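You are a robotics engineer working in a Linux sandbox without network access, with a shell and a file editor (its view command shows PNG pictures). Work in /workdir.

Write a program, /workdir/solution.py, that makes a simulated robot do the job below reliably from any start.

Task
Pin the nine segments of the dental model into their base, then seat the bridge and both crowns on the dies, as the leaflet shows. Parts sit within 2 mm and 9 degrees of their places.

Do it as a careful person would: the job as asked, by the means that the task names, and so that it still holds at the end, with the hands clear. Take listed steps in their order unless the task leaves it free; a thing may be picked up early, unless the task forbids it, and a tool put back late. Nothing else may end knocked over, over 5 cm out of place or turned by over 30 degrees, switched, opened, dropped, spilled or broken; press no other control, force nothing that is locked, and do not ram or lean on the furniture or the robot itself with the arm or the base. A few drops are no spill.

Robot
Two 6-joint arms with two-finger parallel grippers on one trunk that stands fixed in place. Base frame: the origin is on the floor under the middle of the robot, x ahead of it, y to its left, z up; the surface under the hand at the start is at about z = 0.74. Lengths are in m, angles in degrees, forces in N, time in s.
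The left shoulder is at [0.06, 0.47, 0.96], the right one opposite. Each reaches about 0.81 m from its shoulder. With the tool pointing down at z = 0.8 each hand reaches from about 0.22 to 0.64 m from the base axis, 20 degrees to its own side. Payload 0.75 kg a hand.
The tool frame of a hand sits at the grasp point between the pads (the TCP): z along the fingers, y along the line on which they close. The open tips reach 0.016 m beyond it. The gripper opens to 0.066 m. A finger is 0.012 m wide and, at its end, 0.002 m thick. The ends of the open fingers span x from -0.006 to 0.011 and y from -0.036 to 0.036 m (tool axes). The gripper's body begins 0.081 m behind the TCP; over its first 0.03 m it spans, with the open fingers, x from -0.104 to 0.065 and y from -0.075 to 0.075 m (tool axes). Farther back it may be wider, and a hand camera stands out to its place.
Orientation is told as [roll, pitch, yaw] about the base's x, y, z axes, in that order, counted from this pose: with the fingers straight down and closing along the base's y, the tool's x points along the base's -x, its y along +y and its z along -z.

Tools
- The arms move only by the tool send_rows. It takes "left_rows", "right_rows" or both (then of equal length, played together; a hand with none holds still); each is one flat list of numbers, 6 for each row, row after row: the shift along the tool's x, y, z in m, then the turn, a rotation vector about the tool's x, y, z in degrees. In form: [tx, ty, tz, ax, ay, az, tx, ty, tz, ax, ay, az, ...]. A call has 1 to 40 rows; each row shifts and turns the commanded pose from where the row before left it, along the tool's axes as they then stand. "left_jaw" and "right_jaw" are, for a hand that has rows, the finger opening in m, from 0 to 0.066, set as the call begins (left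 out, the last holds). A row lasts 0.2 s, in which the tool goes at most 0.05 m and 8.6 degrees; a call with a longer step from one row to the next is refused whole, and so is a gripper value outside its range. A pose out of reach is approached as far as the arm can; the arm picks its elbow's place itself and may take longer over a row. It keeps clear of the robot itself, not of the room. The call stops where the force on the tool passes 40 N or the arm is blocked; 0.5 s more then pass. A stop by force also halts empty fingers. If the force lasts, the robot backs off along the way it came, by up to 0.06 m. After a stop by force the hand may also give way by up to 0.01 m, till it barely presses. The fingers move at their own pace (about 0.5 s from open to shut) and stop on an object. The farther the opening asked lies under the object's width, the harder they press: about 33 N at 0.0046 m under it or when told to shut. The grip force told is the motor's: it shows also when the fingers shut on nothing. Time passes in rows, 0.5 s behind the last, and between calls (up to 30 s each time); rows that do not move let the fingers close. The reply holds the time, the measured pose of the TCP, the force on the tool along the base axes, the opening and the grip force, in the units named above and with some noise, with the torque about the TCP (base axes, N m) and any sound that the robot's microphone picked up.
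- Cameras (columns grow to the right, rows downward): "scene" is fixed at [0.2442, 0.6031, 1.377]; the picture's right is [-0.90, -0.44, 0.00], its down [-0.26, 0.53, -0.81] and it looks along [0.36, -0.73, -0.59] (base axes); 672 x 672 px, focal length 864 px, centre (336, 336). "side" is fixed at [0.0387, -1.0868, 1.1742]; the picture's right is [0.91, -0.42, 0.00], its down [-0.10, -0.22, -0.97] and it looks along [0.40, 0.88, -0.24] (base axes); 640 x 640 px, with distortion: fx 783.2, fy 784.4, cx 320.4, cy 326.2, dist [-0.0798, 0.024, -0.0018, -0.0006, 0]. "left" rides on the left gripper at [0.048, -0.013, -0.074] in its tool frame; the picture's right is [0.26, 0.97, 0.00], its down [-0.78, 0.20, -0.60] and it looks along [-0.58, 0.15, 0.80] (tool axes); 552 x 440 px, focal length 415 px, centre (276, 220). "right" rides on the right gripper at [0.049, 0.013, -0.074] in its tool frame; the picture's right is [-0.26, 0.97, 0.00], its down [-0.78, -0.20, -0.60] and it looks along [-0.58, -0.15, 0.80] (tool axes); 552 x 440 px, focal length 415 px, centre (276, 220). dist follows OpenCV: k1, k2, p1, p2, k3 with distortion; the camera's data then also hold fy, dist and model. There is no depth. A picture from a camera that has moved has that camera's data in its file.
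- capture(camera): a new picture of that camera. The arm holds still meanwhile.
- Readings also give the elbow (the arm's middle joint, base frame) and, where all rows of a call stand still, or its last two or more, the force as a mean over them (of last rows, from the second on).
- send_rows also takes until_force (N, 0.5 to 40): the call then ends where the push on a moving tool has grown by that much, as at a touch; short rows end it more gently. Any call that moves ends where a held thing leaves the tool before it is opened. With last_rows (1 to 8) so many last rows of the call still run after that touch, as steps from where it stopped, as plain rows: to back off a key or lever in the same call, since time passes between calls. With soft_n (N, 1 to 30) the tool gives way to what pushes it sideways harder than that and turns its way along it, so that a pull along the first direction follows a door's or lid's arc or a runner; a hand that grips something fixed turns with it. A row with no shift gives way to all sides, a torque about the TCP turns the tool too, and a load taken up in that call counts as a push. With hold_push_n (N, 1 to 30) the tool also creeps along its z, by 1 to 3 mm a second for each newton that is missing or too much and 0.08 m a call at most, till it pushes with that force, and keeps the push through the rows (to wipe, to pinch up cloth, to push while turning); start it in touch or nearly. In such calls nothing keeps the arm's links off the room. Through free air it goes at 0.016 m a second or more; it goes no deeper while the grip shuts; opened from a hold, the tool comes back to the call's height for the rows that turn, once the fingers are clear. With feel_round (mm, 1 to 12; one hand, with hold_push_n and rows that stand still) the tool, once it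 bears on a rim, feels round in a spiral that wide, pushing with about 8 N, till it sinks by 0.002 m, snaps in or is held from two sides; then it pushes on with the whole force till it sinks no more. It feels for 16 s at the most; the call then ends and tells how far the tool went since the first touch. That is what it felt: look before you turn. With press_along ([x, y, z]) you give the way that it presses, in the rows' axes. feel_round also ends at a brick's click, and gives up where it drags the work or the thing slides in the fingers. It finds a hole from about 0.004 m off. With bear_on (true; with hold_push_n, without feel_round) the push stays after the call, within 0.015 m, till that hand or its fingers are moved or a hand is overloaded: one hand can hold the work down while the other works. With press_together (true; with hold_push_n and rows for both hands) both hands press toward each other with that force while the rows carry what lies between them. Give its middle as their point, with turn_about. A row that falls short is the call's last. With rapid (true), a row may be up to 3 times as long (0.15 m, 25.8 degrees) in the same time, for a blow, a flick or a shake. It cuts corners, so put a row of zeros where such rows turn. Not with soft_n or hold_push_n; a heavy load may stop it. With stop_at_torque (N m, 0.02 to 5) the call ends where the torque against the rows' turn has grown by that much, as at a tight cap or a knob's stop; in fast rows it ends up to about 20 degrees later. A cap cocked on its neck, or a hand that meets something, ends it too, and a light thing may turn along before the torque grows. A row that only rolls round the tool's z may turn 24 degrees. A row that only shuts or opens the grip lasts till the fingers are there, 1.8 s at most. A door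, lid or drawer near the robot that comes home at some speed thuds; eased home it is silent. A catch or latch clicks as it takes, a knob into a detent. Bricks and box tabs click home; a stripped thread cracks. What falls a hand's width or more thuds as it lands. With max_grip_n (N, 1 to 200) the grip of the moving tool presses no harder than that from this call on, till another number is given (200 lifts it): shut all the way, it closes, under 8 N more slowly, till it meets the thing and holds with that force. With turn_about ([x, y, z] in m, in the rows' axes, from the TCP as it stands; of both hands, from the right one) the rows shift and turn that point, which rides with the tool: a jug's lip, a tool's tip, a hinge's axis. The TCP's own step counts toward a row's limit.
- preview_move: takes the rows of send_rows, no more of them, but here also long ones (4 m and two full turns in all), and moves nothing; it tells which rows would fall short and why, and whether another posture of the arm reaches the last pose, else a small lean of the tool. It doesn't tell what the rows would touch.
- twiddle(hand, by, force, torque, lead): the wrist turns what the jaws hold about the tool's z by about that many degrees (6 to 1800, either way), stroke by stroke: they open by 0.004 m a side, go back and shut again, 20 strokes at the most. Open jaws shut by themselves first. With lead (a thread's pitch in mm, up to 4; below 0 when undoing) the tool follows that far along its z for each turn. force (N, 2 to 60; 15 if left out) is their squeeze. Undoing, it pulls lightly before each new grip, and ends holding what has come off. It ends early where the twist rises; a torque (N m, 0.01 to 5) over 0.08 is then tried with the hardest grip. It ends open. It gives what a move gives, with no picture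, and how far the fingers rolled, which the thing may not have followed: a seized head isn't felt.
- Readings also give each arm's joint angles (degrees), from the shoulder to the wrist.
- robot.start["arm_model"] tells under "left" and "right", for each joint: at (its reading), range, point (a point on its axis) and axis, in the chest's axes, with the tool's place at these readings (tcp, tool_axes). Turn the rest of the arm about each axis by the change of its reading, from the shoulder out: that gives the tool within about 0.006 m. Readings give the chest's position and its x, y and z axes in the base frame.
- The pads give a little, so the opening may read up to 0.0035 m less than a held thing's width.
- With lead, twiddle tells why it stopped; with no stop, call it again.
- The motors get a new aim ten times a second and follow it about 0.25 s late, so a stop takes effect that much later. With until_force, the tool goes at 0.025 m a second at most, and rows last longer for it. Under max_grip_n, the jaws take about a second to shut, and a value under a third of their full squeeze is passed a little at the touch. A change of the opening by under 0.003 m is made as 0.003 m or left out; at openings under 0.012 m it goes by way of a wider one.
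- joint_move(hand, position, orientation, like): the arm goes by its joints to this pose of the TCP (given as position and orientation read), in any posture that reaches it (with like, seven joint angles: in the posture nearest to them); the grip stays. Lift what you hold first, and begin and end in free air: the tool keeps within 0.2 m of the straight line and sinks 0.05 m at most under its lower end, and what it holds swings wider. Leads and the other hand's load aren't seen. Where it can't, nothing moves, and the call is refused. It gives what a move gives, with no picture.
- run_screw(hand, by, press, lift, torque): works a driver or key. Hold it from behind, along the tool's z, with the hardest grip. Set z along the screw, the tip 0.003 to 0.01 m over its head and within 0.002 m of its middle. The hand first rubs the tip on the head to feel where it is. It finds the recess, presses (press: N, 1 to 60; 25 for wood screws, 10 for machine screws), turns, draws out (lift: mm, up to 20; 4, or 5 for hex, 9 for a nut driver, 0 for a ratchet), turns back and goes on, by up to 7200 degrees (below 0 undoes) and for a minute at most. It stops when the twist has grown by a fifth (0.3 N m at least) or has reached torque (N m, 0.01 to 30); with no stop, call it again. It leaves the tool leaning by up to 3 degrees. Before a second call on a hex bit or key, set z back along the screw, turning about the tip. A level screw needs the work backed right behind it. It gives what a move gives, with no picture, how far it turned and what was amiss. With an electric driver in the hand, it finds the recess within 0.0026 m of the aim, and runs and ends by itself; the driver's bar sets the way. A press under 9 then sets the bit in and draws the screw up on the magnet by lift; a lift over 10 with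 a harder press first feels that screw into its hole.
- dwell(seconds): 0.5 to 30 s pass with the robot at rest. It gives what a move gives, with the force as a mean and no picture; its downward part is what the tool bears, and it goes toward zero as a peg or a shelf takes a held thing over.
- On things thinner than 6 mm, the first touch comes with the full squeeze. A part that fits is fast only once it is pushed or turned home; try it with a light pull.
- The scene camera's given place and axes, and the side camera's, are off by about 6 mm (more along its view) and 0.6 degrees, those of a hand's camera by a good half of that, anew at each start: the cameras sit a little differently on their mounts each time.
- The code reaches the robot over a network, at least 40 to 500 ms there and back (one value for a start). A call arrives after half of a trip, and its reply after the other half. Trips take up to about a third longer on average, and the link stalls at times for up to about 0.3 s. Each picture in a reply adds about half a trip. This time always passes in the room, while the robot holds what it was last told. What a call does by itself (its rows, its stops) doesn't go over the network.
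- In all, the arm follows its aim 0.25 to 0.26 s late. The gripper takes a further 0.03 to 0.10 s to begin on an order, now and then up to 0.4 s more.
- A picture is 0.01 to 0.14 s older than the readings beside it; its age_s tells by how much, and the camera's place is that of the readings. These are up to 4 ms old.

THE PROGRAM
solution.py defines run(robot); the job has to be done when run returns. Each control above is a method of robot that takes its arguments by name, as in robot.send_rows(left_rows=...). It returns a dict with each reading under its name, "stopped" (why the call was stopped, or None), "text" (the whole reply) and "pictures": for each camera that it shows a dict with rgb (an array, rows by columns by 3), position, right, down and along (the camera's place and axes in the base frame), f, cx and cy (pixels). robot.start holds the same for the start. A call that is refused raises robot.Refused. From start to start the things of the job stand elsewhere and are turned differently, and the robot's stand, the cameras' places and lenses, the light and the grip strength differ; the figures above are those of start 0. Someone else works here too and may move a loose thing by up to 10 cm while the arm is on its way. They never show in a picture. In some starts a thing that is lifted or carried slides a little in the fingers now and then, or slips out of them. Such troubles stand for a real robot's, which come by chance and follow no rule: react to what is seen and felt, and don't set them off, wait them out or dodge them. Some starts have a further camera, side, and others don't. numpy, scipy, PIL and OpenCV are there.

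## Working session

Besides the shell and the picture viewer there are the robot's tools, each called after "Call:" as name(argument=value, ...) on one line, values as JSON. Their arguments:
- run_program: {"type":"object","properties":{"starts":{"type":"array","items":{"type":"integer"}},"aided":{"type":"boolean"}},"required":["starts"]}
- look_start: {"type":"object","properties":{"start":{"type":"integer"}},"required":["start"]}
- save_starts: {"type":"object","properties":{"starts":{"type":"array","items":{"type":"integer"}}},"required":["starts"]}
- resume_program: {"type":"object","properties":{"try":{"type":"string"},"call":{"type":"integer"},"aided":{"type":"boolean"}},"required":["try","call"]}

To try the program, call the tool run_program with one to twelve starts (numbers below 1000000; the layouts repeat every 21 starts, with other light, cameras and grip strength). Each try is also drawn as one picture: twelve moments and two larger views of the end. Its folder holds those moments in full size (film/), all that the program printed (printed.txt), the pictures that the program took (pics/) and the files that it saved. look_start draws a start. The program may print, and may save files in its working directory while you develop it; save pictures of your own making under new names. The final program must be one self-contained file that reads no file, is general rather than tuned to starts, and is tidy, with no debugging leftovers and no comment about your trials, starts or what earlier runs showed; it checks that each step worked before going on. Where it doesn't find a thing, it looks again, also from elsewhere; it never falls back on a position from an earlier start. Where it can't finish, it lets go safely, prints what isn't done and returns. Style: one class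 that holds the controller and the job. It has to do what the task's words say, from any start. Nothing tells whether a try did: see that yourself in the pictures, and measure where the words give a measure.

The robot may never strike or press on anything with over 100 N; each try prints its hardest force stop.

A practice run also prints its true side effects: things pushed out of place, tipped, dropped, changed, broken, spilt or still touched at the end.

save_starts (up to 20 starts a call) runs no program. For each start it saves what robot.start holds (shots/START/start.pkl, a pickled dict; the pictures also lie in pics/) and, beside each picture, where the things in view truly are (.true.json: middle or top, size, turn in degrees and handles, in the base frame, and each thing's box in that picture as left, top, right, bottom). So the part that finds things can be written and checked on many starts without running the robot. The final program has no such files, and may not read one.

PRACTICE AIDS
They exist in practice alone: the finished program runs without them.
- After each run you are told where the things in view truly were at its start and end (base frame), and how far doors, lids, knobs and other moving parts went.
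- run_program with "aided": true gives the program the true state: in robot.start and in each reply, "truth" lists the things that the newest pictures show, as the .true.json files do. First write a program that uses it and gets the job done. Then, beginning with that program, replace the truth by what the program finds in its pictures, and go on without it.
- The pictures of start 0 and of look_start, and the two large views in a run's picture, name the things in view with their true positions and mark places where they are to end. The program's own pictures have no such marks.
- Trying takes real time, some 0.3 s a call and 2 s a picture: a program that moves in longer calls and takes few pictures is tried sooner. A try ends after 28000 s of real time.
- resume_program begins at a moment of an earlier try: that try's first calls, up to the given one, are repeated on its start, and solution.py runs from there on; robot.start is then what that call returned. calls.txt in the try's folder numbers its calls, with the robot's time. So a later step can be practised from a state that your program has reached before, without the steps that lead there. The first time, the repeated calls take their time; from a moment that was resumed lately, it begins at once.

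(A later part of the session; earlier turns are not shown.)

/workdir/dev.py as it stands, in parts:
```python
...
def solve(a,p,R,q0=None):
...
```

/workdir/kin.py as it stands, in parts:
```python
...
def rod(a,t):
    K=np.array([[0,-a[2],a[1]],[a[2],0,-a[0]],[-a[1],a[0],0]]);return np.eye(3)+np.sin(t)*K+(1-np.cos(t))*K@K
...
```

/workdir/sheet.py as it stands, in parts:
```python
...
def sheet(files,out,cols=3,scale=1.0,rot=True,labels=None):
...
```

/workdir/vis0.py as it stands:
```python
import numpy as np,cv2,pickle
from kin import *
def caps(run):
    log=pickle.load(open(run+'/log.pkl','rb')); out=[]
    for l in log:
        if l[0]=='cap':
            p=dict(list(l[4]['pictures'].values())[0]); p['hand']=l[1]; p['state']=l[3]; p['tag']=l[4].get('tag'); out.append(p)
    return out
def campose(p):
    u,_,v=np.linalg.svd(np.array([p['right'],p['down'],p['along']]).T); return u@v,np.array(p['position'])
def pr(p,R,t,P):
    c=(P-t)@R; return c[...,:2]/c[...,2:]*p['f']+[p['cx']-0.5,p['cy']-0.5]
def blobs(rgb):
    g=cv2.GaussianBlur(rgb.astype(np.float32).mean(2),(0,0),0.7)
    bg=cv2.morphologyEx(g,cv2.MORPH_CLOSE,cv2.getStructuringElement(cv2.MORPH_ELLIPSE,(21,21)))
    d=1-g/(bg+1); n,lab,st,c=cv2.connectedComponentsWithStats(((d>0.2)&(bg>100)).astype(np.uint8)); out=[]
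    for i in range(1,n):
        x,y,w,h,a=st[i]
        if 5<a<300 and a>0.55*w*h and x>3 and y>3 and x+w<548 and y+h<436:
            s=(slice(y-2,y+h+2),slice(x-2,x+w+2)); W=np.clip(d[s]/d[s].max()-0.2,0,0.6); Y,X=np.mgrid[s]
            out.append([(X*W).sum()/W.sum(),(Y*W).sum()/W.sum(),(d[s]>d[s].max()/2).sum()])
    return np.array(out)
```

```bash
cd /workdir; python3 - <<'E'
import json,glob,numpy as np
acc={}
for s in range(42):
    T={}
    for f in glob.glob(f'shots/{s}/pics/*.true.json'):
        for t in json.load(open(f))['things']:
            T[t['name']+(('L' if t['centre'][1]>0 else 'R') if t['name']=='die stand' else '')]=t
    for k,t in T.items():
        if k in('leaflet','die standL','die standR','mixing tile'): continue
        S=T.get('mixing tile' if 'crown' in k or 'bridge' in k else 'die standL' if t['centre'][1]>0 else 'die standR')
        if not S: continue
        a=np.radians(S['yaw']); d=(np.array(t['centre'])-S['centre'])*1e3
        acc.setdefault(k,[]).append([d[0]*np.cos(a)+d[1]*np.sin(a),-d[0]*np.sin(a)+d[1]*np.cos(a),t['yaw']-S['yaw']]+[v*1e3 for v in t['size']])
for k,v in acc.items(): print(k.ljust(22),np.mean(v,0).round(2),np.std(v,0).round(2)[:3])
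E
cat > edge.py <<'E'
import numpy as np,cv2
FEAT={'tan':(0.5,0.5,-1),'red':(1,-1,0),'blue':(-0.5,-0.5,1),'green':(-0.5,1,-0.5),'purple':(0.5,-1,0.5)}
def hulls(uvs):
    out=[]
    for uv in uvs:
        i=cv2.convexHull(uv.astype(np.float32),returnPoints=False)[:,0]; a=uv[i]; e=np.roll(a,-1,0)-a; L=np.linalg.norm(e,axis=1)+1e-9
        n=np.c_[e[:,1],-e[:,0]]/L[:,None]; out.append((i,a,n,L))
    return out
def depth_in(h,P): return -(P@h[2].T-(h[1]*h[2]).sum(1)).max(1)
def outline(uvs,cls,gap=2.0):
    """-> piece-vertex indices (global), blend, normals, class"""
    H=hulls(uvs); off=np.cumsum([0]+[len(u) for u in uvs]); out=[]
    for k,(i,a,n,L) in enumerate(H):
        s=np.arange(gap/2,L.sum(),gap); c=np.r_[0,np.cumsum(L)]; e=np.clip(np.searchsorted(c,s)-1,0,len(L)-1); t=(s-c[e])/L[e]
        P=a[e]*(1-t[:,None])+np.roll(a,-1,0)[e]*t[:,None]; ok=np.ones(len(s),bool)
        for j,h in enumerate(H):
            if j!=k and cls[k]=='tan': ok&=(depth_in(h,P+n[e]*0.3)<0)&(depth_in(h,P+n[e]*2)<0)
        out.append((i[e][ok]+off[k],np.roll(i,-1)[e][ok]+off[k],t[ok],n[e][ok],np.full(ok.sum(),k)))
    return [np.concatenate(x) for x in zip(*out)]
def search(img,P,N,W,rng):
    s=np.arange(-rng-2,rng+2.01,0.5); G=(P[:,None]+N[:,None]*s[:,None]).astype(np.float32)
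    c=cv2.remap(img,G[...,0],G[...,1],cv2.INTER_LINEAR,borderMode=cv2.BORDER_REPLICATE); f=(c*W[:,None]).sum(2)
    g=(f[:,:-4]+f[:,1:-3]-f[:,3:-1]-f[:,4:])/2; k=np.clip(np.argmax(g*np.exp(-0.5*(s[2:-2]/(rng+1))**2),1),2,g.shape[1]-3); r=np.arange(len(P))
    a,b,d=g[r,k-1],g[r,k],g[r,k+1]; o=s[k+2]+0.5*np.clip(0.5*(a-d)/np.minimum(a-2*b+d,-1e-6),-1,1)
    return o,b,c[r,np.minimum(k+6,len(s)-1)]
E
cat > fitparts.py <<'E'
from vis0 import *
from edge import *
import sys
np.set_printoptions(precision=2,suppress=True,linewidth=200)
NS=int(sys.argv[1]) if len(sys.argv)>1 else 10; PH=float(sys.argv[2]) if len(sys.argv)>2 else 0.5
P={}
def par(n,v,sd=3): P[n]=[v,sd]
for n,v in dict(w0=7,w1=7,h1=9.5,w2=4.5,h2=14,ch0=14,ch1=15.5,cr0=0.8,sh=20.5,st=0.7,sr=0.75).items(): par(n,v,1 if v>1 else .3)
for i,(z,r) in enumerate([(0,.7),(.3,.97),(.6,1),(.88,.85),(1,.55)]): par(f'tz{i}',z,0.001 if i in(0,4) else .1); par(f'tr{i}',r,0.001 if i==2 else .2)
POS={'premolar':-71.5,'purple':-36.2,'molar':-0.5,'blue':37.6,'bare':71.3,'red':-64.3,'front':-15.5,'canine':30.7,'green':64.8}
LEN={'premolar':15.5,'purple':7,'molar':16,'blue':10.5,'bare':7,'red':10.5,'canine':7,'green':13}
for k,x in POS.items():
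    par(k+'.x',x); par(k+'.y',0,0.001 if k!='front' else 3)
    if k!='front':
        par(k+'.len',LEN[k]); par(k+'.a0',0.06,.3); par(k+'.a1',-0.06,.3)
        if k in('premolar','molar'): par(k+'.bow',0,1)
for i,a in enumerate(np.linspace(-0.85,0.85,7)):
    par(f'front.sx{i}',20*np.sin(a),0.001 if i==3 else (0.3 if 0<i<6 else 3)); par(f'front.sy{i}',20*(1-np.cos(a))-3,0.001 if i==3 else 2); par(f'front.sa{i}',-a,.2 if i in(0,6) else 0.05)
P['front.y'][0]=0
TEETH={'premolar':[(-3.7,0,3.5,4.3,8.5,0),(3.7,0,3.5,4.3,8.5,0)],'molar':[(-2.5,0,5,5.3,8,0)],'canine':[(0,0,3.7,3.8,9.5,0)],
 'front':[(20*np.sin(a),20*(1-np.cos(a))-3,w,3.2,9,-a) for a,w in((-.72,3.2),(-.36,4.1),(.05,4.1),(.4,3.2),(.72,3.7))]}
for k,L in TEETH.items():
    for i,t in enumerate(L):
        for n,v in zip('xyabhr',t): par(f'{k}.t{i}{n}',v,0.1 if n=='r' else 2)
DIES={'purple':(0,1.9,2.4,3.2,3.9),'blue':(0,3.5,3.5,4.7,4.7),'red':(0,3.5,3.5,4.7,4.7),'green':(1,3.5,3.5,4.7,4.7)}
for k,t in DIES.items():
    for n,v in zip(('dx','da','db','ca','cb'),t): par(f'{k}.{n}',v,2)
    par(k+'.dy',0,0.5); par(k+'.dr',0,0.05)
def ring(x,y,a,b,z,r,n=12,ph=0.5):
    t=(np.arange(n)+ph)*2*np.pi/n; u,v=a*np.cos(t),b*np.sin(t); return np.c_[x+u*np.cos(r)+v*np.sin(r),y-u*np.sin(r)+v*np.cos(r),np.full(n,z)]
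def build(p,k):
    prof=np.array([(-p['w0'],0),(p['w0'],0),(-p['w1'],p['h1']),(p['w1'],p['h1']),(-p['w2'],p['h2']),(p['w2'],p['h2'])])
    if k=='front': S=[(p[f'front.sx{i}'],p[f'front.sy{i}'],p[f'front.sa{i}']) for i in range(7)]
    else:
        S=[(-p[k+'.len']/2,0,p[k+'.a0']),(p[k+'.len']/2,0,p[k+'.a1'])]
        if k+'.bow' in p: S.insert(1,(0,-p[k+'.bow'],(S[0][2]+S[1][2])/2))
    sec=[np.c_[x+prof[:,0]*np.sin(a),y+prof[:,0]*np.cos(a),prof[:,1]] for x,y,a in S]
    V=[np.vstack(s) for s in zip(sec,sec[1:])]; C=['tan']*len(V)
    for i in range(len(TEETH.get(k,[]))):
        x,y,a,b,h,r=[p[f'{k}.t{i}{n}'] for n in 'xyabhr']
        V.append(np.vstack([ring(x,y,a*p[f'tr{j}'],b*p[f'tr{j}'],p['h2']+h*p[f'tz{j}'],r,NS,PH) for j in range(5)])); C.append('tan')
    if k in DIES:
        x,y,a,b,ca,cb,r=[p[f'{k}.{n}'] for n in('dx','dy','da','db','ca','cb','dr')]
        V.append(np.vstack([ring(x,y,ca*p['cr0'],cb*p['cr0'],p['ch0'],r),ring(x,y,ca,cb,p['ch1'],r)])); C.append('tan')
        V.append(np.vstack([ring(x,y,a,b,p['ch1'],r,16),ring(x,y,a-p['sr'],b-p['sr'],p['sh'],r,16)])); C.append(k)
    return [v+[p[k+'.x'],p[k+'.y'],0] for v in V],C
names=list(P); x0=np.array([P[n][0] for n in names],float); sd=np.array([P[n][1] for n in names])
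GROUP={'right':['premolar','purple','molar','blue','bare'],'left':['red','front','canine','green']}
STAND={'right':([0.39,-0.207,0.762],-81),'left':([0.406,0.166,0.762],-53)}
def centres(p,h):
    M=np.zeros((440,552),np.uint8)
def initcam(c,p):
    R,t=campose(c); o,yaw=STAND[c['hand']]; Z=Rot.from_euler('z',yaw,degrees=True).as_matrix(); R=Z.T@R; t=Z.T@(t-o)*1e3
    im=c['rgb'].astype(np.float32); m=(((im@np.array(FEAT['tan'],np.float32))>35)*2.-0.7).astype(np.float32); m[im.max(2)<45]=0
    best=None
    for roll in np.radians([-4,-2,0,2,4]):
      for sc in (0.92,1,1.08):
        R2=R@rod([0,0,1],roll); M=np.zeros((440,552),np.float32); t2=t+R[:,2]*(1-sc)*110
        for k in GROUP[c['hand']]:
            for v in build(p,k)[0]:
                if ((v-t2)@R2)[:,2].min()>20: cv2.fillConvexPoly(M,cv2.convexHull(pr(c,R2,t2,v).astype(np.int32)),1)
        r=cv2.matchTemplate(cv2.copyMakeBorder(m,70,70,70,70,0,value=0),M,cv2.TM_CCORR); _,v,_,(u,w)=cv2.minMaxLoc(r)
        if best is None or v>best[0]: best=(v,R2@rod([0,1,0],-(u-70)/415)@rod([1,0,0],(w-70)/415),t2)
    return best[1:]
if __name__=='__main__':
    C=[c for c in caps('runs/009_start5') if 0.76<c['tag'][0][2]<0.78]
    x=x0.copy()
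    try:
        pp,cams=pickle.load(open('tmp/parts.pkl','rb')); x=np.array([pp.get(n,v) for n,v in zip(names,x0)]); RN=[3,2,2,2,1.5,1.5,1.5]
    except FileNotFoundError:
        cams=[initcam(c,dict(zip(names,x))) for c in C]; RN=[14,12,10,8,7,6,5,4,4,3,3,2,2,2]
    for c in C:
        c['img']=c['rgb'].astype(np.float32); g=cv2.GaussianBlur(c['img'].max(2),(0,0),1.5)
    BB={'premolar':-71.3,'bare':71.2,'red':-64.4,'green':64.4}
    for it,rng in enumerate(RN):
        p=dict(zip(names,x)); M={k:build(p,k) for k in POS}; V={k:np.vstack(M[k][0]) for k in POS}; dV={k:np.zeros(V[k].shape+(len(x),)) for k in POS}
        for j,n in enumerate(names):
            q=dict(p); q[n]+=1e-4
            for k in ([n.split('.')[0]] if '.' in n else POS): dV[k][...,j]=(np.vstack(build(q,k)[0])-V[k])/1e-4
        N=len(x)+6*len(C); A=np.zeros((N,N)); b=np.zeros(N); tot=[]; draw=[]
        for ci,c in enumerate(C):
            R,t=cams[ci]; ks=[k for k in GROUP[c['hand']] if ((V[k]-t)@R)[:,2].min()>25]
            VV=np.vstack([V[k] for k in ks]); D=np.concatenate([dV[k] for k in ks]); cl=sum([M[k][1] for k in ks],[])
            i0,i1,tt,n,pc=outline([pr(c,R,t,v) for k in ks for v in M[k][0]],cl)
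            X=VV[i0]*(1-tt[:,None])+VV[i1]*tt[:,None]; uv=pr(c,R,t,X); W=np.array([FEAT[cl[i]] for i in pc],np.float32)
            o,g,outc=search(c['img'],uv,n,W,rng)
            ok=(g>14)&(uv>4).all(1)&(uv<[547,435]).all(1)&((outc[:,2]-outc[:,0]>6)|(outc.max(1)>60))
            w=ok/(1+(o/(0.25*rng+0.1))**2)**2; Xc=(X-t)@R
            Jc=c['f']/Xc[:,2:]*np.c_[n,-(n*Xc[:,:2]).sum(1)/Xc[:,2]]
            Jx=Jc@R.T; Js=np.einsum('ni,nij->nj',Jx,D[i0]*(1-tt[:,None,None])+D[i1]*tt[:,None,None])
            J=np.c_[Js*(it>=3 or len(RN)<10),-Jx,np.cross(Jc,Xc)]; idx=np.r_[np.arange(len(x)),len(x)+6*ci+np.arange(6)]
            A[np.ix_(idx,idx)]+=J.T@(J*w[:,None]); b[idx]+=J.T@(w*o); tot.append(o[ok]); draw.append((uv,ok))
        A[np.arange(len(x)),np.arange(len(x))]+=1/sd**2; b[:len(x)]+=(x0-x)/sd**2
        for k,v in BB.items():
            i,j=V[k][:,0].argmin(),V[k][:,0].argmax(); J=(dV[k][i,0]+dV[k][j,0])/2; A[:len(x),:len(x)]+=np.outer(J,J)*1e3; b[:len(x)]+=J*1e3*(v-(V[k][i,0]+V[k][j,0])/2)
        A[np.arange(len(x),N),np.arange(len(x),N)]+=np.tile([.01,.01,.01,100,100,100],len(C))
        d=np.linalg.solve(A,b); x+=d[:len(x)]
        cams=[(R@Rot.from_rotvec(e[3:]).as_matrix(),t+e[:3]) for (R,t),e in zip(cams,d[len(x):].reshape(-1,6))]
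        print(it,rng,'med',np.median(np.abs(np.concatenate(tot))).round(3),'worst',np.sort([np.median(np.abs(o)) for o in tot if len(o)])[-3:])
    p=dict(zip(names,x)); pickle.dump((p,cams),open('tmp/parts.pkl','wb'))
    last=''
    for n in names:
        k=n.split('.')[0] if '.' in n else ''
        if k!=last: print('\n'+k,np.ptp(V[k],axis=0),(V[k].max(0)+V[k].min(0))/2,end=' ')
        last=k; print('%s=%.2f'%(n.split('.')[-1],p[n]),end=' ')
    from sheet import sheet
    ims=[]
    for ci in (2,4,8,18,31,45):
        im=cv2.resize(C[ci]['rgb'][...,::-1],None,fx=2,fy=2,interpolation=cv2.INTER_CUBIC)
        for (u,v),k in zip(*draw[ci]): cv2.circle(im,(int((u*2+.5)*8),int((v*2+.5)*8)),6,(0,255,0) if k else (0,0,255),-1,cv2.LINE_AA,3)
        ims.append(im[80:780,200:900])
    sheet(ims,'tmp/a.png',3,0.9)
E
rm -f tmp/parts.pkl; time python3 fitparts.py
```

```text
front teeth segment    [-16.14   3.06   0.    42.    20.    34.  ] [0.43 0.42 0.  ]
canine segment         [30.48 -0.11  0.    8.   14.   34.  ] [0.34 0.47 0.  ]
premolar segment       [-71.45  -0.18   0.    17.    14.    33.  ] [0.4  0.48 0.  ]
blue die               [38.02 -0.22  0.   12.   14.   32.  ] [0.29 0.31 0.  ]
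green die              [64.91 -0.12  0.   14.   14.   32.  ] [0.38 0.5  0.  ]
purple die             [-35.96  -0.27   0.     8.    14.    32.  ] [0.45 0.47 0.  ]
bare ridge segment     [71.57 -0.27  0.    8.   14.   25.  ] [0.47 0.33 0.  ]
red die                [-6.485e+01 -3.000e-02  0.000e+00  1.200e+01  1.400e+01  3.200e+01] [0.48 0.58 0.  ]
back molar segment     [ 0.17 -0.09  0.   17.   14.   33.  ] [0.37 0.27 0.  ]
gold crown             [-45.    -0.09   0.    10.    10.     8.  ] [0.36 0.5  0.  ]
white crown            [45.    0.09  0.   10.   10.    8.  ] [0.38 0.45 0.  ]
silver bridge          [8.0e-02 6.7e-01 9.0e+01 2.6e+01 1.0e+01 8.0e+00] [0.36 0.49 0.  ]
0 14 med 2.176 worst [4.2  4.28 4.34]
1 12 med 0.907 worst [2.88 3.02 3.04]
2 10 med 0.633 worst [1.68 2.17 2.76]
3 8 med 0.577 worst [1.47 1.96 2.2 ]
4 7 med 0.3 worst [0.81 0.91 0.95]
5 6 med 0.227 worst [0.37 0.43 0.78]
6 5 med 0.194 worst [0.25 0.31 0.43]
7 4 med 0.179 worst [0.23 0.25 0.25]
8 4 med 0.173 worst [0.21 0.23 0.24]
9 3 med 0.17 worst [0.22 0.22 0.23]
10 3 med 0.166 worst [0.21 0.21 0.22]
11 2 med 0.163 worst [0.21 0.21 0.23]
12 2 med 0.16 worst [0.2  0.21 0.22]
13 2 med 0.158 worst [0.2  0.2  0.21]
w0=6.76 w1=6.79 h1=10.17 w2=4.69 h2=14.14 ch0=14.00 ch1=15.06 cr0=0.80 sh=19.80 st=0.70 sr=0.46 tz0=-0.00 tr0=0.81 tz1=0.35 tr1=1.01 tz2=0.66 tr2=1.00 tz3=0.95 tr3=0.76 tz4=1.00 tr4=0.59 
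premolar [16.44 13.91 22.51] [-71.29  -0.2   11.25] x=-71.38 y=0.00 len=14.90 a0=0.10 a1=-0.13 bow=0.37 
purple [ 8.27 13.55 19.8 ] [-35.92  -0.     9.9 ] x=-35.90 y=-0.00 len=7.25 a0=0.08 a1=-0.07 
molar [16.75 13.79 21.93] [-0.   -0.12 10.97] x=0.01 y=0.00 len=15.77 a0=0.07 a1=-0.07 bow=0.22 
blue [11.68 13.57 19.8 ] [37.79 -0.    9.9 ] x=37.76 y=-0.00 len=10.86 a0=0.06 a1=-0.07 
bare [ 7.64 13.57 14.15] [71.19  0.    7.07] x=71.19 y=0.00 len=7.01 a0=0.04 a1=-0.05 
red [11.45 13.56 19.8 ] [-64.41  -0.     9.9 ] x=-64.40 y=-0.00 len=10.66 a0=0.06 a1=-0.06 
front [41.8  20.03 23.34] [-16.05   3.04  11.67] x=-16.27 y=2.81 
canine [ 8.33 13.54 23.27] [30.21  0.   11.64] x=30.16 y=0.00 len=7.06 a0=0.08 a1=-0.10 
green [13.28 13.56 19.8 ] [64.41 -0.    9.9 ] x=64.41 y=-0.00 len=12.49 a0=0.06 a1=-0.06 
front [41.8  20.03 23.34] [-16.05   3.04  11.67] sx0=-14.80 sy0=6.80 sa0=1.04 sx1=-10.67 sy1=1.17 sa1=0.61 sx2=-5.56 sy2=-1.93 sa2=0.30 sx3=-0.00 sy3=-3.00 sa3=0.01 sx4=5.44 sy4=-2.14 sa4=-0.26 sx5=10.87 sy5=0.37 sa5=-0.55 sx6=16.52 sy6=4.80 sa6=-0.75 
premolar [16.44 13.91 22.51] [-71.29  -0.2   11.25] t0x=-3.99 t0y=0.08 t0a=3.93 t0b=4.65 t0h=8.19 t0r=0.04 t1x=3.70 t1y=0.10 t1a=3.91 t1b=4.59 t1h=8.40 t1r=-0.05 
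molar [16.75 13.79 21.93] [-0.   -0.12 10.97] t0x=-2.45 t0y=0.13 t0a=5.49 t0b=5.56 t0h=7.82 t0r=0.01 
canine [ 8.33 13.54 23.27] [30.21  0.   11.64] t0x=0.01 t0y=0.11 t0a=3.91 t0b=3.73 t0h=9.17 t0r=0.02 
front [41.8  20.03 23.34] [-16.05   3.04  11.67] t0x=-12.98 t0y=4.48 t0a=3.39 t0b=2.72 t0h=8.62 t0r=0.89 t1x=-7.59 t1y=-0.57 t1a=4.48 t1b=2.81 t1h=9.25 t1r=0.53 t2x=0.46 t2y=-2.68 t2a=4.43 t2b=2.90 t2h=9.16 t2r=-0.02 t3x=7.65 t3y=-0.96 t3a=3.38 t3b=2.83 t3h=8.55 t3r=-0.41 t4x=13.65 t4y=2.64 t4a=3.95 t4b=3.70 t4h=9.22 t4r=-0.69 
purple [ 8.27 13.55 19.8 ] [-35.92  -0.     9.9 ] dx=-0.13 da=1.97 db=2.04 ca=3.54 cb=3.69 dy=0.02 dr=0.00 
blue [11.68 13.57 19.8 ] [37.79 -0.    9.9 ] dx=-0.02 da=3.45 db=3.45 ca=5.22 cb=5.25 dy=0.16 dr=-0.00 
red [11.45 13.56 19.8 ] [-64.41  -0.     9.9 ] dx=-0.02 da=3.39 db=3.44 ca=5.05 cb=5.08 dy=0.13 dr=0.01 
green [13.28 13.56 19.8 ] [64.41 -0.    9.9 ] dx=0.93 da=3.35 db=3.40 ca=5.13 cb=5.02 dy=0.12 dr=0.01 
real	0m40.015s
user	0m52.082s
sys	0m4.083s
```

View /workdir/tmp/a.png

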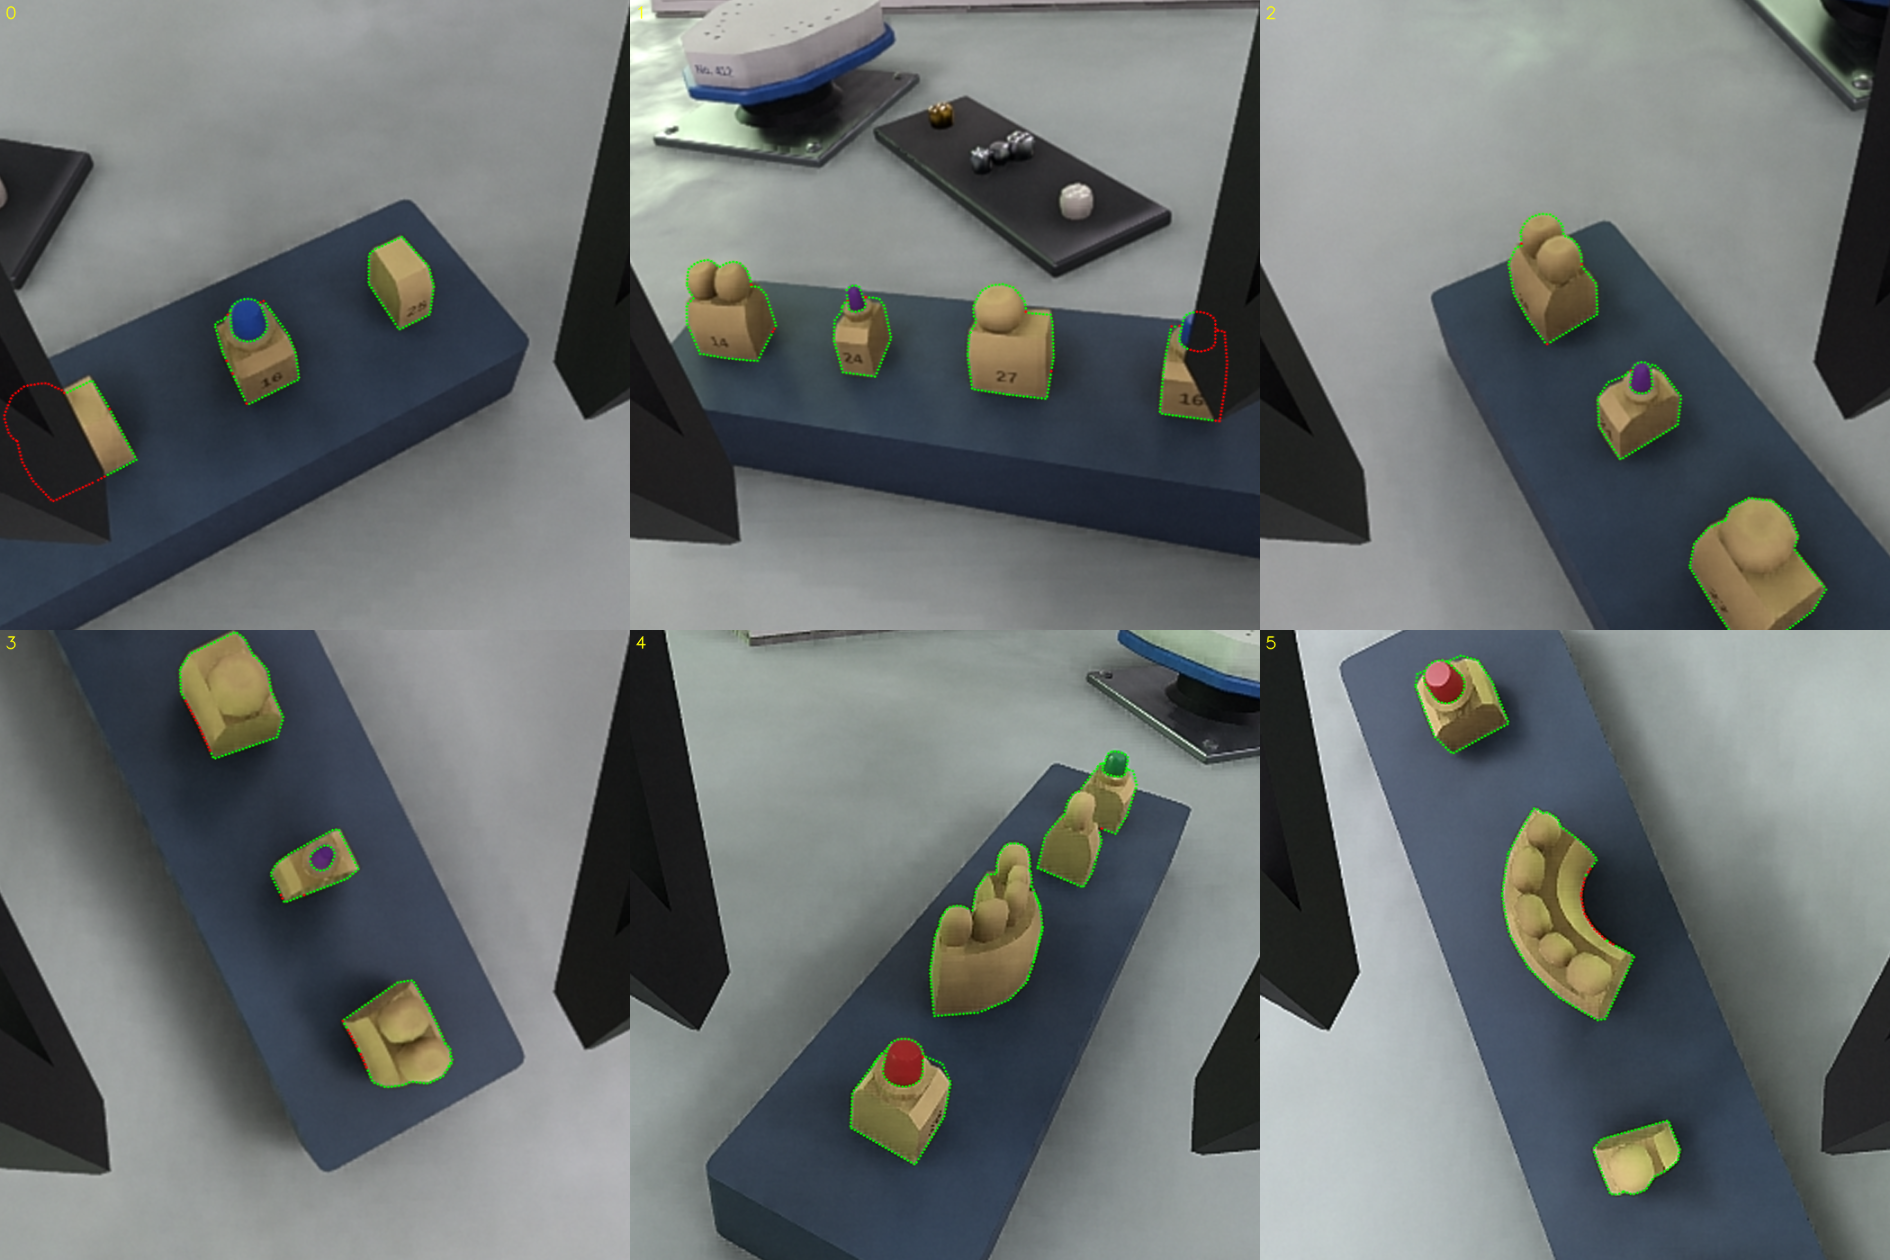

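```bash
cd /workdir; ls; cat kin.py; cat dev.py; cat solution.py
```

```text
__pycache__
an1.py
dev.py
edge.py
fitbase.py
fitparts.py
kin.py
pics
plot.py
rect.py
runs
sheet.py
shots
solution.py
start0
tmp
vis0.py
import numpy as np, pickle
from scipy.spatial.transform import Rotation as Rot
R0=np.diag([-1.,1,-1])
def rpy(o): return Rot.from_euler('xyz',o,degrees=True).as_matrix()@R0
def rod(a,t):
    K=np.array([[0,-a[2],a[1]],[a[2],0,-a[0]],[-a[1],a[0],0]]);return np.eye(3)+np.sin(t)*K+(1-np.cos(t))*K@K
class Arm:
    def __init__(s,start,h):
        m=start['arm_model'][h]; k=[0,1,3,4,5,6]
        c=np.array(start['chest position'])
        s.at=np.radians(np.array(m['at'])[k]); s.rng=np.radians(np.array(m['range'])[k])
        s.pt=np.array(m['point'])[k]+c; s.ax=np.array(m['axis'])[k]; s.ax/=np.linalg.norm(s.ax,axis=1)[:,None]
        s.tcp=np.array(m['tcp'])+c; u,_,v=np.linalg.svd(np.array(m['tool_axes']).T); s.R=u@v
    def fk(s,q,jac=False):
        R=np.eye(3);t=np.zeros(3);A=[];P=[]
        for i in range(6):
            A.append(R@s.ax[i]);P.append(R@s.pt[i]+t)
            Q=rod(s.ax[i],q[i]-s.at[i]); t=t+R@(s.pt[i]-Q@s.pt[i]); R=R@Q
        p=R@s.tcp+t; Rt=R@s.R
        if not jac: return p,Rt
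        A=np.array(A);P=np.array(P)
        return p,Rt,np.vstack([np.cross(A,p-P).T,A.T])
    def ik(s,p,R,q):
        q=q.copy()
        for i in range(60):
            a,B,J=s.fk(q,True); e=np.r_[p-a,Rot.from_matrix(R@B.T).as_rotvec()]
            if np.abs(e).max()<1e-7: break
            d=np.linalg.solve(J.T@J+1e-7*np.eye(6),J.T@e); d*=min(1,0.3/np.abs(d).max()); q+=d
        return q,np.abs(e).max()
def Q(r,h): return np.radians(np.array(r[h+'_joint angles'])[[0,1,3,4,5,6]])
def ideal(h):
    a=Arm.__new__(Arm); sg=1 if h=='left' else -1; y=0.47*sg
    a.at=np.zeros(6); a.rng=np.radians([[-175,175],[-104,70],[2,178],[-175,175],[-105,126],[-175,175]])
    a.pt=np.array([[0.06,y,0.912],[0.06,y,0.96],[0.12,y,1.26],[0.12,y,1.46],[0.12,y,1.56],[0.12,y,1.665]])
    a.ax=np.array([[0,0,-sg],[0,1,0],[0,1,0],[0,0,-sg],[0,1,0],[0,0,-sg]],float); a.tcp=np.array([0.12,y,1.7597]); a.R=np.eye(3); return a
def qfit(a,r,h):
    q=Q(r,h); q0=q.copy(); p=np.array(r[h+'_position']); R=rpy(r[h+'_orientation']); el=np.array(r[h+'_elbow'])
    for _ in range(2):
        b,B,J=a.fk(q,True)
        Ra=rod(a.ax[0],q[0]); e=a.pt[1]+Ra@rod(a.ax[1],q[1])@(a.pt[2]-a.pt[1]); Je=np.zeros((3,6)); Je[:,0]=np.cross(a.ax[0],e-a.pt[1]); Je[:,1]=np.cross(Ra@a.ax[1],e-a.pt[1])
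        w=1e-4/np.radians(0.1)
        q=q+np.linalg.lstsq(np.vstack([J[:3],J[3:]*w,np.eye(6)*w,Je]),np.r_[p-b,Rot.from_matrix(R@B.T).as_rotvec()*w,(q0-q)*w,el-e],rcond=None)[0]
    return q
import sys; sys.path.insert(0,'/workdir')
from kin import *
np.set_printoptions(precision=4,suppress=True,linewidth=200)
CAM={'left':(np.array([0.048,-0.013,-0.074]),np.array([-0.58,0.15,0.80])),'right':(np.array([0.049,0.013,-0.074]),np.array([-0.58,-0.15,0.80]))}
def tool(az,tilt,flip=False):
    R=Rot.from_euler('yz',[-tilt,az],degrees=True).as_matrix()@R0
    return R@np.diag([-1.,-1,1]) if flip else R
def ori(R): return [float(v) for v in Rot.from_matrix(R@R0.T).as_euler('xyz',degrees=True)]
def solve(a,p,R,q0=None):
    best=None
    seeds=[q0] if q0 is not None else []
    w=p-0.2*R[:,2]-a.pt[1]
    if np.linalg.norm(w)>0.603: return None
    az=np.arctan2(w[1],w[0])*a.ax[0][2]
    seeds+=[np.array([az,0.6,1.2,r,1.2,t]) for r in (0,-1,1) for t in (0,-2,2)]
    for s in seeds:
        q,e=a.ik(p,R,s); q=(q+np.pi)%(2*np.pi)-np.pi
        if e<1e-5 and q[2]>0.25 and q[4]>0 and (q>a.rng[:,0]+0.02).all() and (q<a.rng[:,1]-0.02).all(): return q
class X:
    def __init__(s,robot):
        s.r=robot; s.last=robot.start; s.log=[]
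        st=robot.start if 'arm_model' in robot.start else pickle.load(open('/workdir/shots/0/start.pkl','rb'))
        s.A={h:Arm(st,h) for h in CAM}
        s.cmd={h:(np.array(s.last[h+'_position']),rpy(s.last[h+'_orientation'])) for h in CAM}
    def note(s,k,h,r):
        s.last=r; p,R=s.cmd[h]; s.log.append((k,h,p,R,r))
        if not getattr(s,'quiet',False): print(k,h,p,'->',r[h+'_position'],r[h+'_orientation'],r[h+'_joint angles'],r[h+'_wrist_force'],r[h+'_grip_width'],r[h+'_grasp_force'],r['stopped'],r['t'],[k for k in r if 'sound' in k or 'reach' in k])
        return r
    def jm(s,h,p,R):
        p=np.array(p,float); q=solve(s.A[h],p,R,Q(s.last,h))
        if q is None: print('UNREACH',h,p,ori(R)); return None
        d=np.degrees(q); r=s.r.joint_move(hand=h,position=[float(v) for v in p],orientation=ori(R),like=[float(v) for v in np.insert(d,2,0)])
        s.cmd[h]=(p,R); return s.note('jm',h,r)
    def go(s,h,p,R=None,jaw=None,step=0.03,hold=0,check=True,**kw):
        p=np.array(p,float); p0,Ra=s.cmd[h]; R=Ra if R is None else R
        if check and solve(s.A[h],p,R,Q(s.last,h)) is None: print('UNREACH',h,p,ori(R)); return None
        rv=Rot.from_matrix(Ra.T@R).as_rotvec()
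        n=max(1,int(np.ceil(max(np.linalg.norm(p-p0)/step,np.degrees(np.linalg.norm(rv))/7))))
        rows=[];Rc=Ra
        for i in range(n):
            rows+=list(Rc.T@(p-p0)/n)+list(np.degrees(rv)/n); Rc=Rc@Rot.from_rotvec(rv/n).as_matrix()
        a={h+'_rows':[float(v) for v in rows]+[0.]*6*hold}
        if jaw is not None: a[h+'_jaw']=jaw
        r=s.r.send_rows(**a,**kw); s.cmd[h]=(p,R)
        return s.note('go',h,r)
    def look(s,h,T,d,az,tilt,flip=False,jm=False,zmin=0.80):
        R=tool(az,tilt,flip); c,a=CAM[h]; p=np.array(T)-R@(c+d*a)
        if (p+0.016*R[:,2])[2]<zmin: print('LOW',p); return None
        r=s.jm(h,p,R) if jm else s.go(h,p,R,hold=2)
        return s.cap(h) if r else None
    def cap(s,h):
        r=s.r.capture(camera=h); s.log.append(('cap',h,None,s.last,r)); return r
    def save(s): pickle.dump(s.log,open('log.pkl','wb'))
BODY=np.array([[x,y,z] for x,y,z in [(-0.107,0.025,-0.09),(-0.107,-0.025,-0.09),(-0.11,0,-0.125),(0.065,0.03,-0.078),(0.065,-0.03,-0.078),(0.03,0.075,-0.081),(0.03,-0.075,-0.081),(-0.03,0.075,-0.081),(-0.03,-0.075,-0.081),(0.011,0.036,0.016),(0.011,-0.036,0.016),(-0.006,0.036,0.016),(-0.006,-0.036,0.016)]])
def jpath(s,h,q1,jaw=None,hold=0,step=0.03,**kw):
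    a=ideal(h); q0=s.qc[h]; n=1
    while True:
        P=[a.fk(q0+(q1-q0)*i/n) for i in range(n+1)]
        rows=[np.r_[A[1].T@(B[0]-A[0]),np.degrees(Rot.from_matrix(A[1].T@B[1]).as_rotvec())] for A,B in zip(P,P[1:])]
        m=max(max(np.linalg.norm(r[:3])/step,np.linalg.norm(r[3:])/8) for r in rows)
        if m<=1: break
        n=max(n+1,int(np.ceil(n*m)))
    rows+=[np.zeros(6)]*hold
    for i in range(0,len(rows),40):
        k={h+'_rows':[float(v) for v in np.ravel(rows[i:i+40])]}
        if jaw is not None: k[h+'_jaw']=jaw
        r=s.r.send_rows(**k,**kw)
    s.qc[h]=q1.copy(); s.cmd[h]=a.fk(q1); return s.note('jp',h,r)
def sync(s,h,p,R):
    if not hasattr(s,'qc'): s.qc={}
    r=s.jm(h,p,R); s.qc[h]=solve(ideal(h),np.array(p),R,Q(r,h)); return r
def reach(s,h,p,R,it=1,**kw):
    a=ideal(h); q=solve(a,np.array(p),R,Q(s.last,h))
    if q is None: print('UNREACH',h,p); return None
    off=np.radians([0,-1.2,-0.4,0,0,0])
    r=jpath(s,h,q+off,**kw)
    for i in range(it):
        r=jpath(s,h,s.qc[h]+q-qfit(a,r,h),hold=1,**kw)
    return r
def view(s,h,T,d,az,tilt,flip=False,zmin=0.797,up=0.05):
    R=tool(az,tilt,flip); c,a=CAM[h]
    for d in np.arange(d,d+0.08,0.003):
        p=np.array(T)-R@(c+d*a)
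        if (p+BODY@R.T)[:,2].min()>zmin: break
    else: print('LOW',az,tilt,flip); return
    A=ideal(h); q=solve(A,p,R,Q(s.last,h))
    if q is None or q[2]<0.4: print('UNREACH',T,az,tilt,flip); return
    if np.abs(q-s.qc[h]).max()>0.35:
        p0,R0_=s.cmd[h]; qu=solve(A,p0+[0,0,up],R0_,s.qc[h]); qv=solve(A,p+[0,0,up+0.02],R,q)
        if qu is not None: jpath(s,h,qu)
        if qv is not None: jpath(s,h,qv)
    reach(s,h,p,R); r=s.cap(h); r['tag']=(T,az,tilt,flip); return r
def truth(r): return {t['name']+(('L' if t['centre'][1]>0 else 'R') if t['name']=='die stand' else ''):t for t in r['truth']}
import sys; sys.path.insert(0,'/workdir')
from dev import *
def run(robot):
    x=X(robot); x.quiet=True
    T=truth(robot.start)
    sync(x,'left',[0.33,0.3,0.98],tool(0,0)); sync(x,'right',[0.36,-0.3,0.98],tool(0,0))
    def tour(h,names,views):
        for az,tilt,flip in views:
            for n in names:
                c=np.mean([T[k]['centre'] for k in n.split('+')],0); c[2]=0.772 if c[2]>0.76 else 0.75
                view(x,h,c,0.1,az,tilt,flip,zmin=0.797 if c[2]>0.76 else 0.785)
            names=names[::-1]
    R=['premolar segment+purple die','back molar segment+purple die','blue die+bare ridge segment']
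    tour('right',R,[(0,0,False),(0,25,False),(45,15,False),(90,0,False),(90,25,False),(150,0,False),(180,20,False),(0,30,True),(90,30,True),(-40,10,False),(-90,10,False)])
    tour('right',['gold crown+silver bridge','white crown+silver bridge'],[(0,20,False),(70,20,False),(20,30,True)])
    x.note('x','right',x.last)
    jpath(x,'right',solve(ideal('right'),np.array([0.45,-0.2,0.93]),tool(40,30,True),x.qc['right']))
    B=[0.545,-0.028,0.795]
    for az,t,f in ((45,30,True),(10,38,True),(80,35,True),(45,45,True),(45,20,False),(0,35,False),(90,30,False)):
        view(x,'right',B,0.11,az,t,f,zmin=0.808)
    jpath(x,'right',solve(ideal('right'),np.array([0.36,-0.3,0.98]),tool(0,0),x.qc['right']))
    L=['red die+front teeth segment','front teeth segment','canine segment+green die']
    tour('left',L,[(0,0,False),(0,25,False),(-45,15,False),(-90,0,False),(-90,25,False),(-150,0,False),(180,20,False),(0,30,True),(-90,30,True),(40,10,False),(90,10,False)])
    x.save()
```

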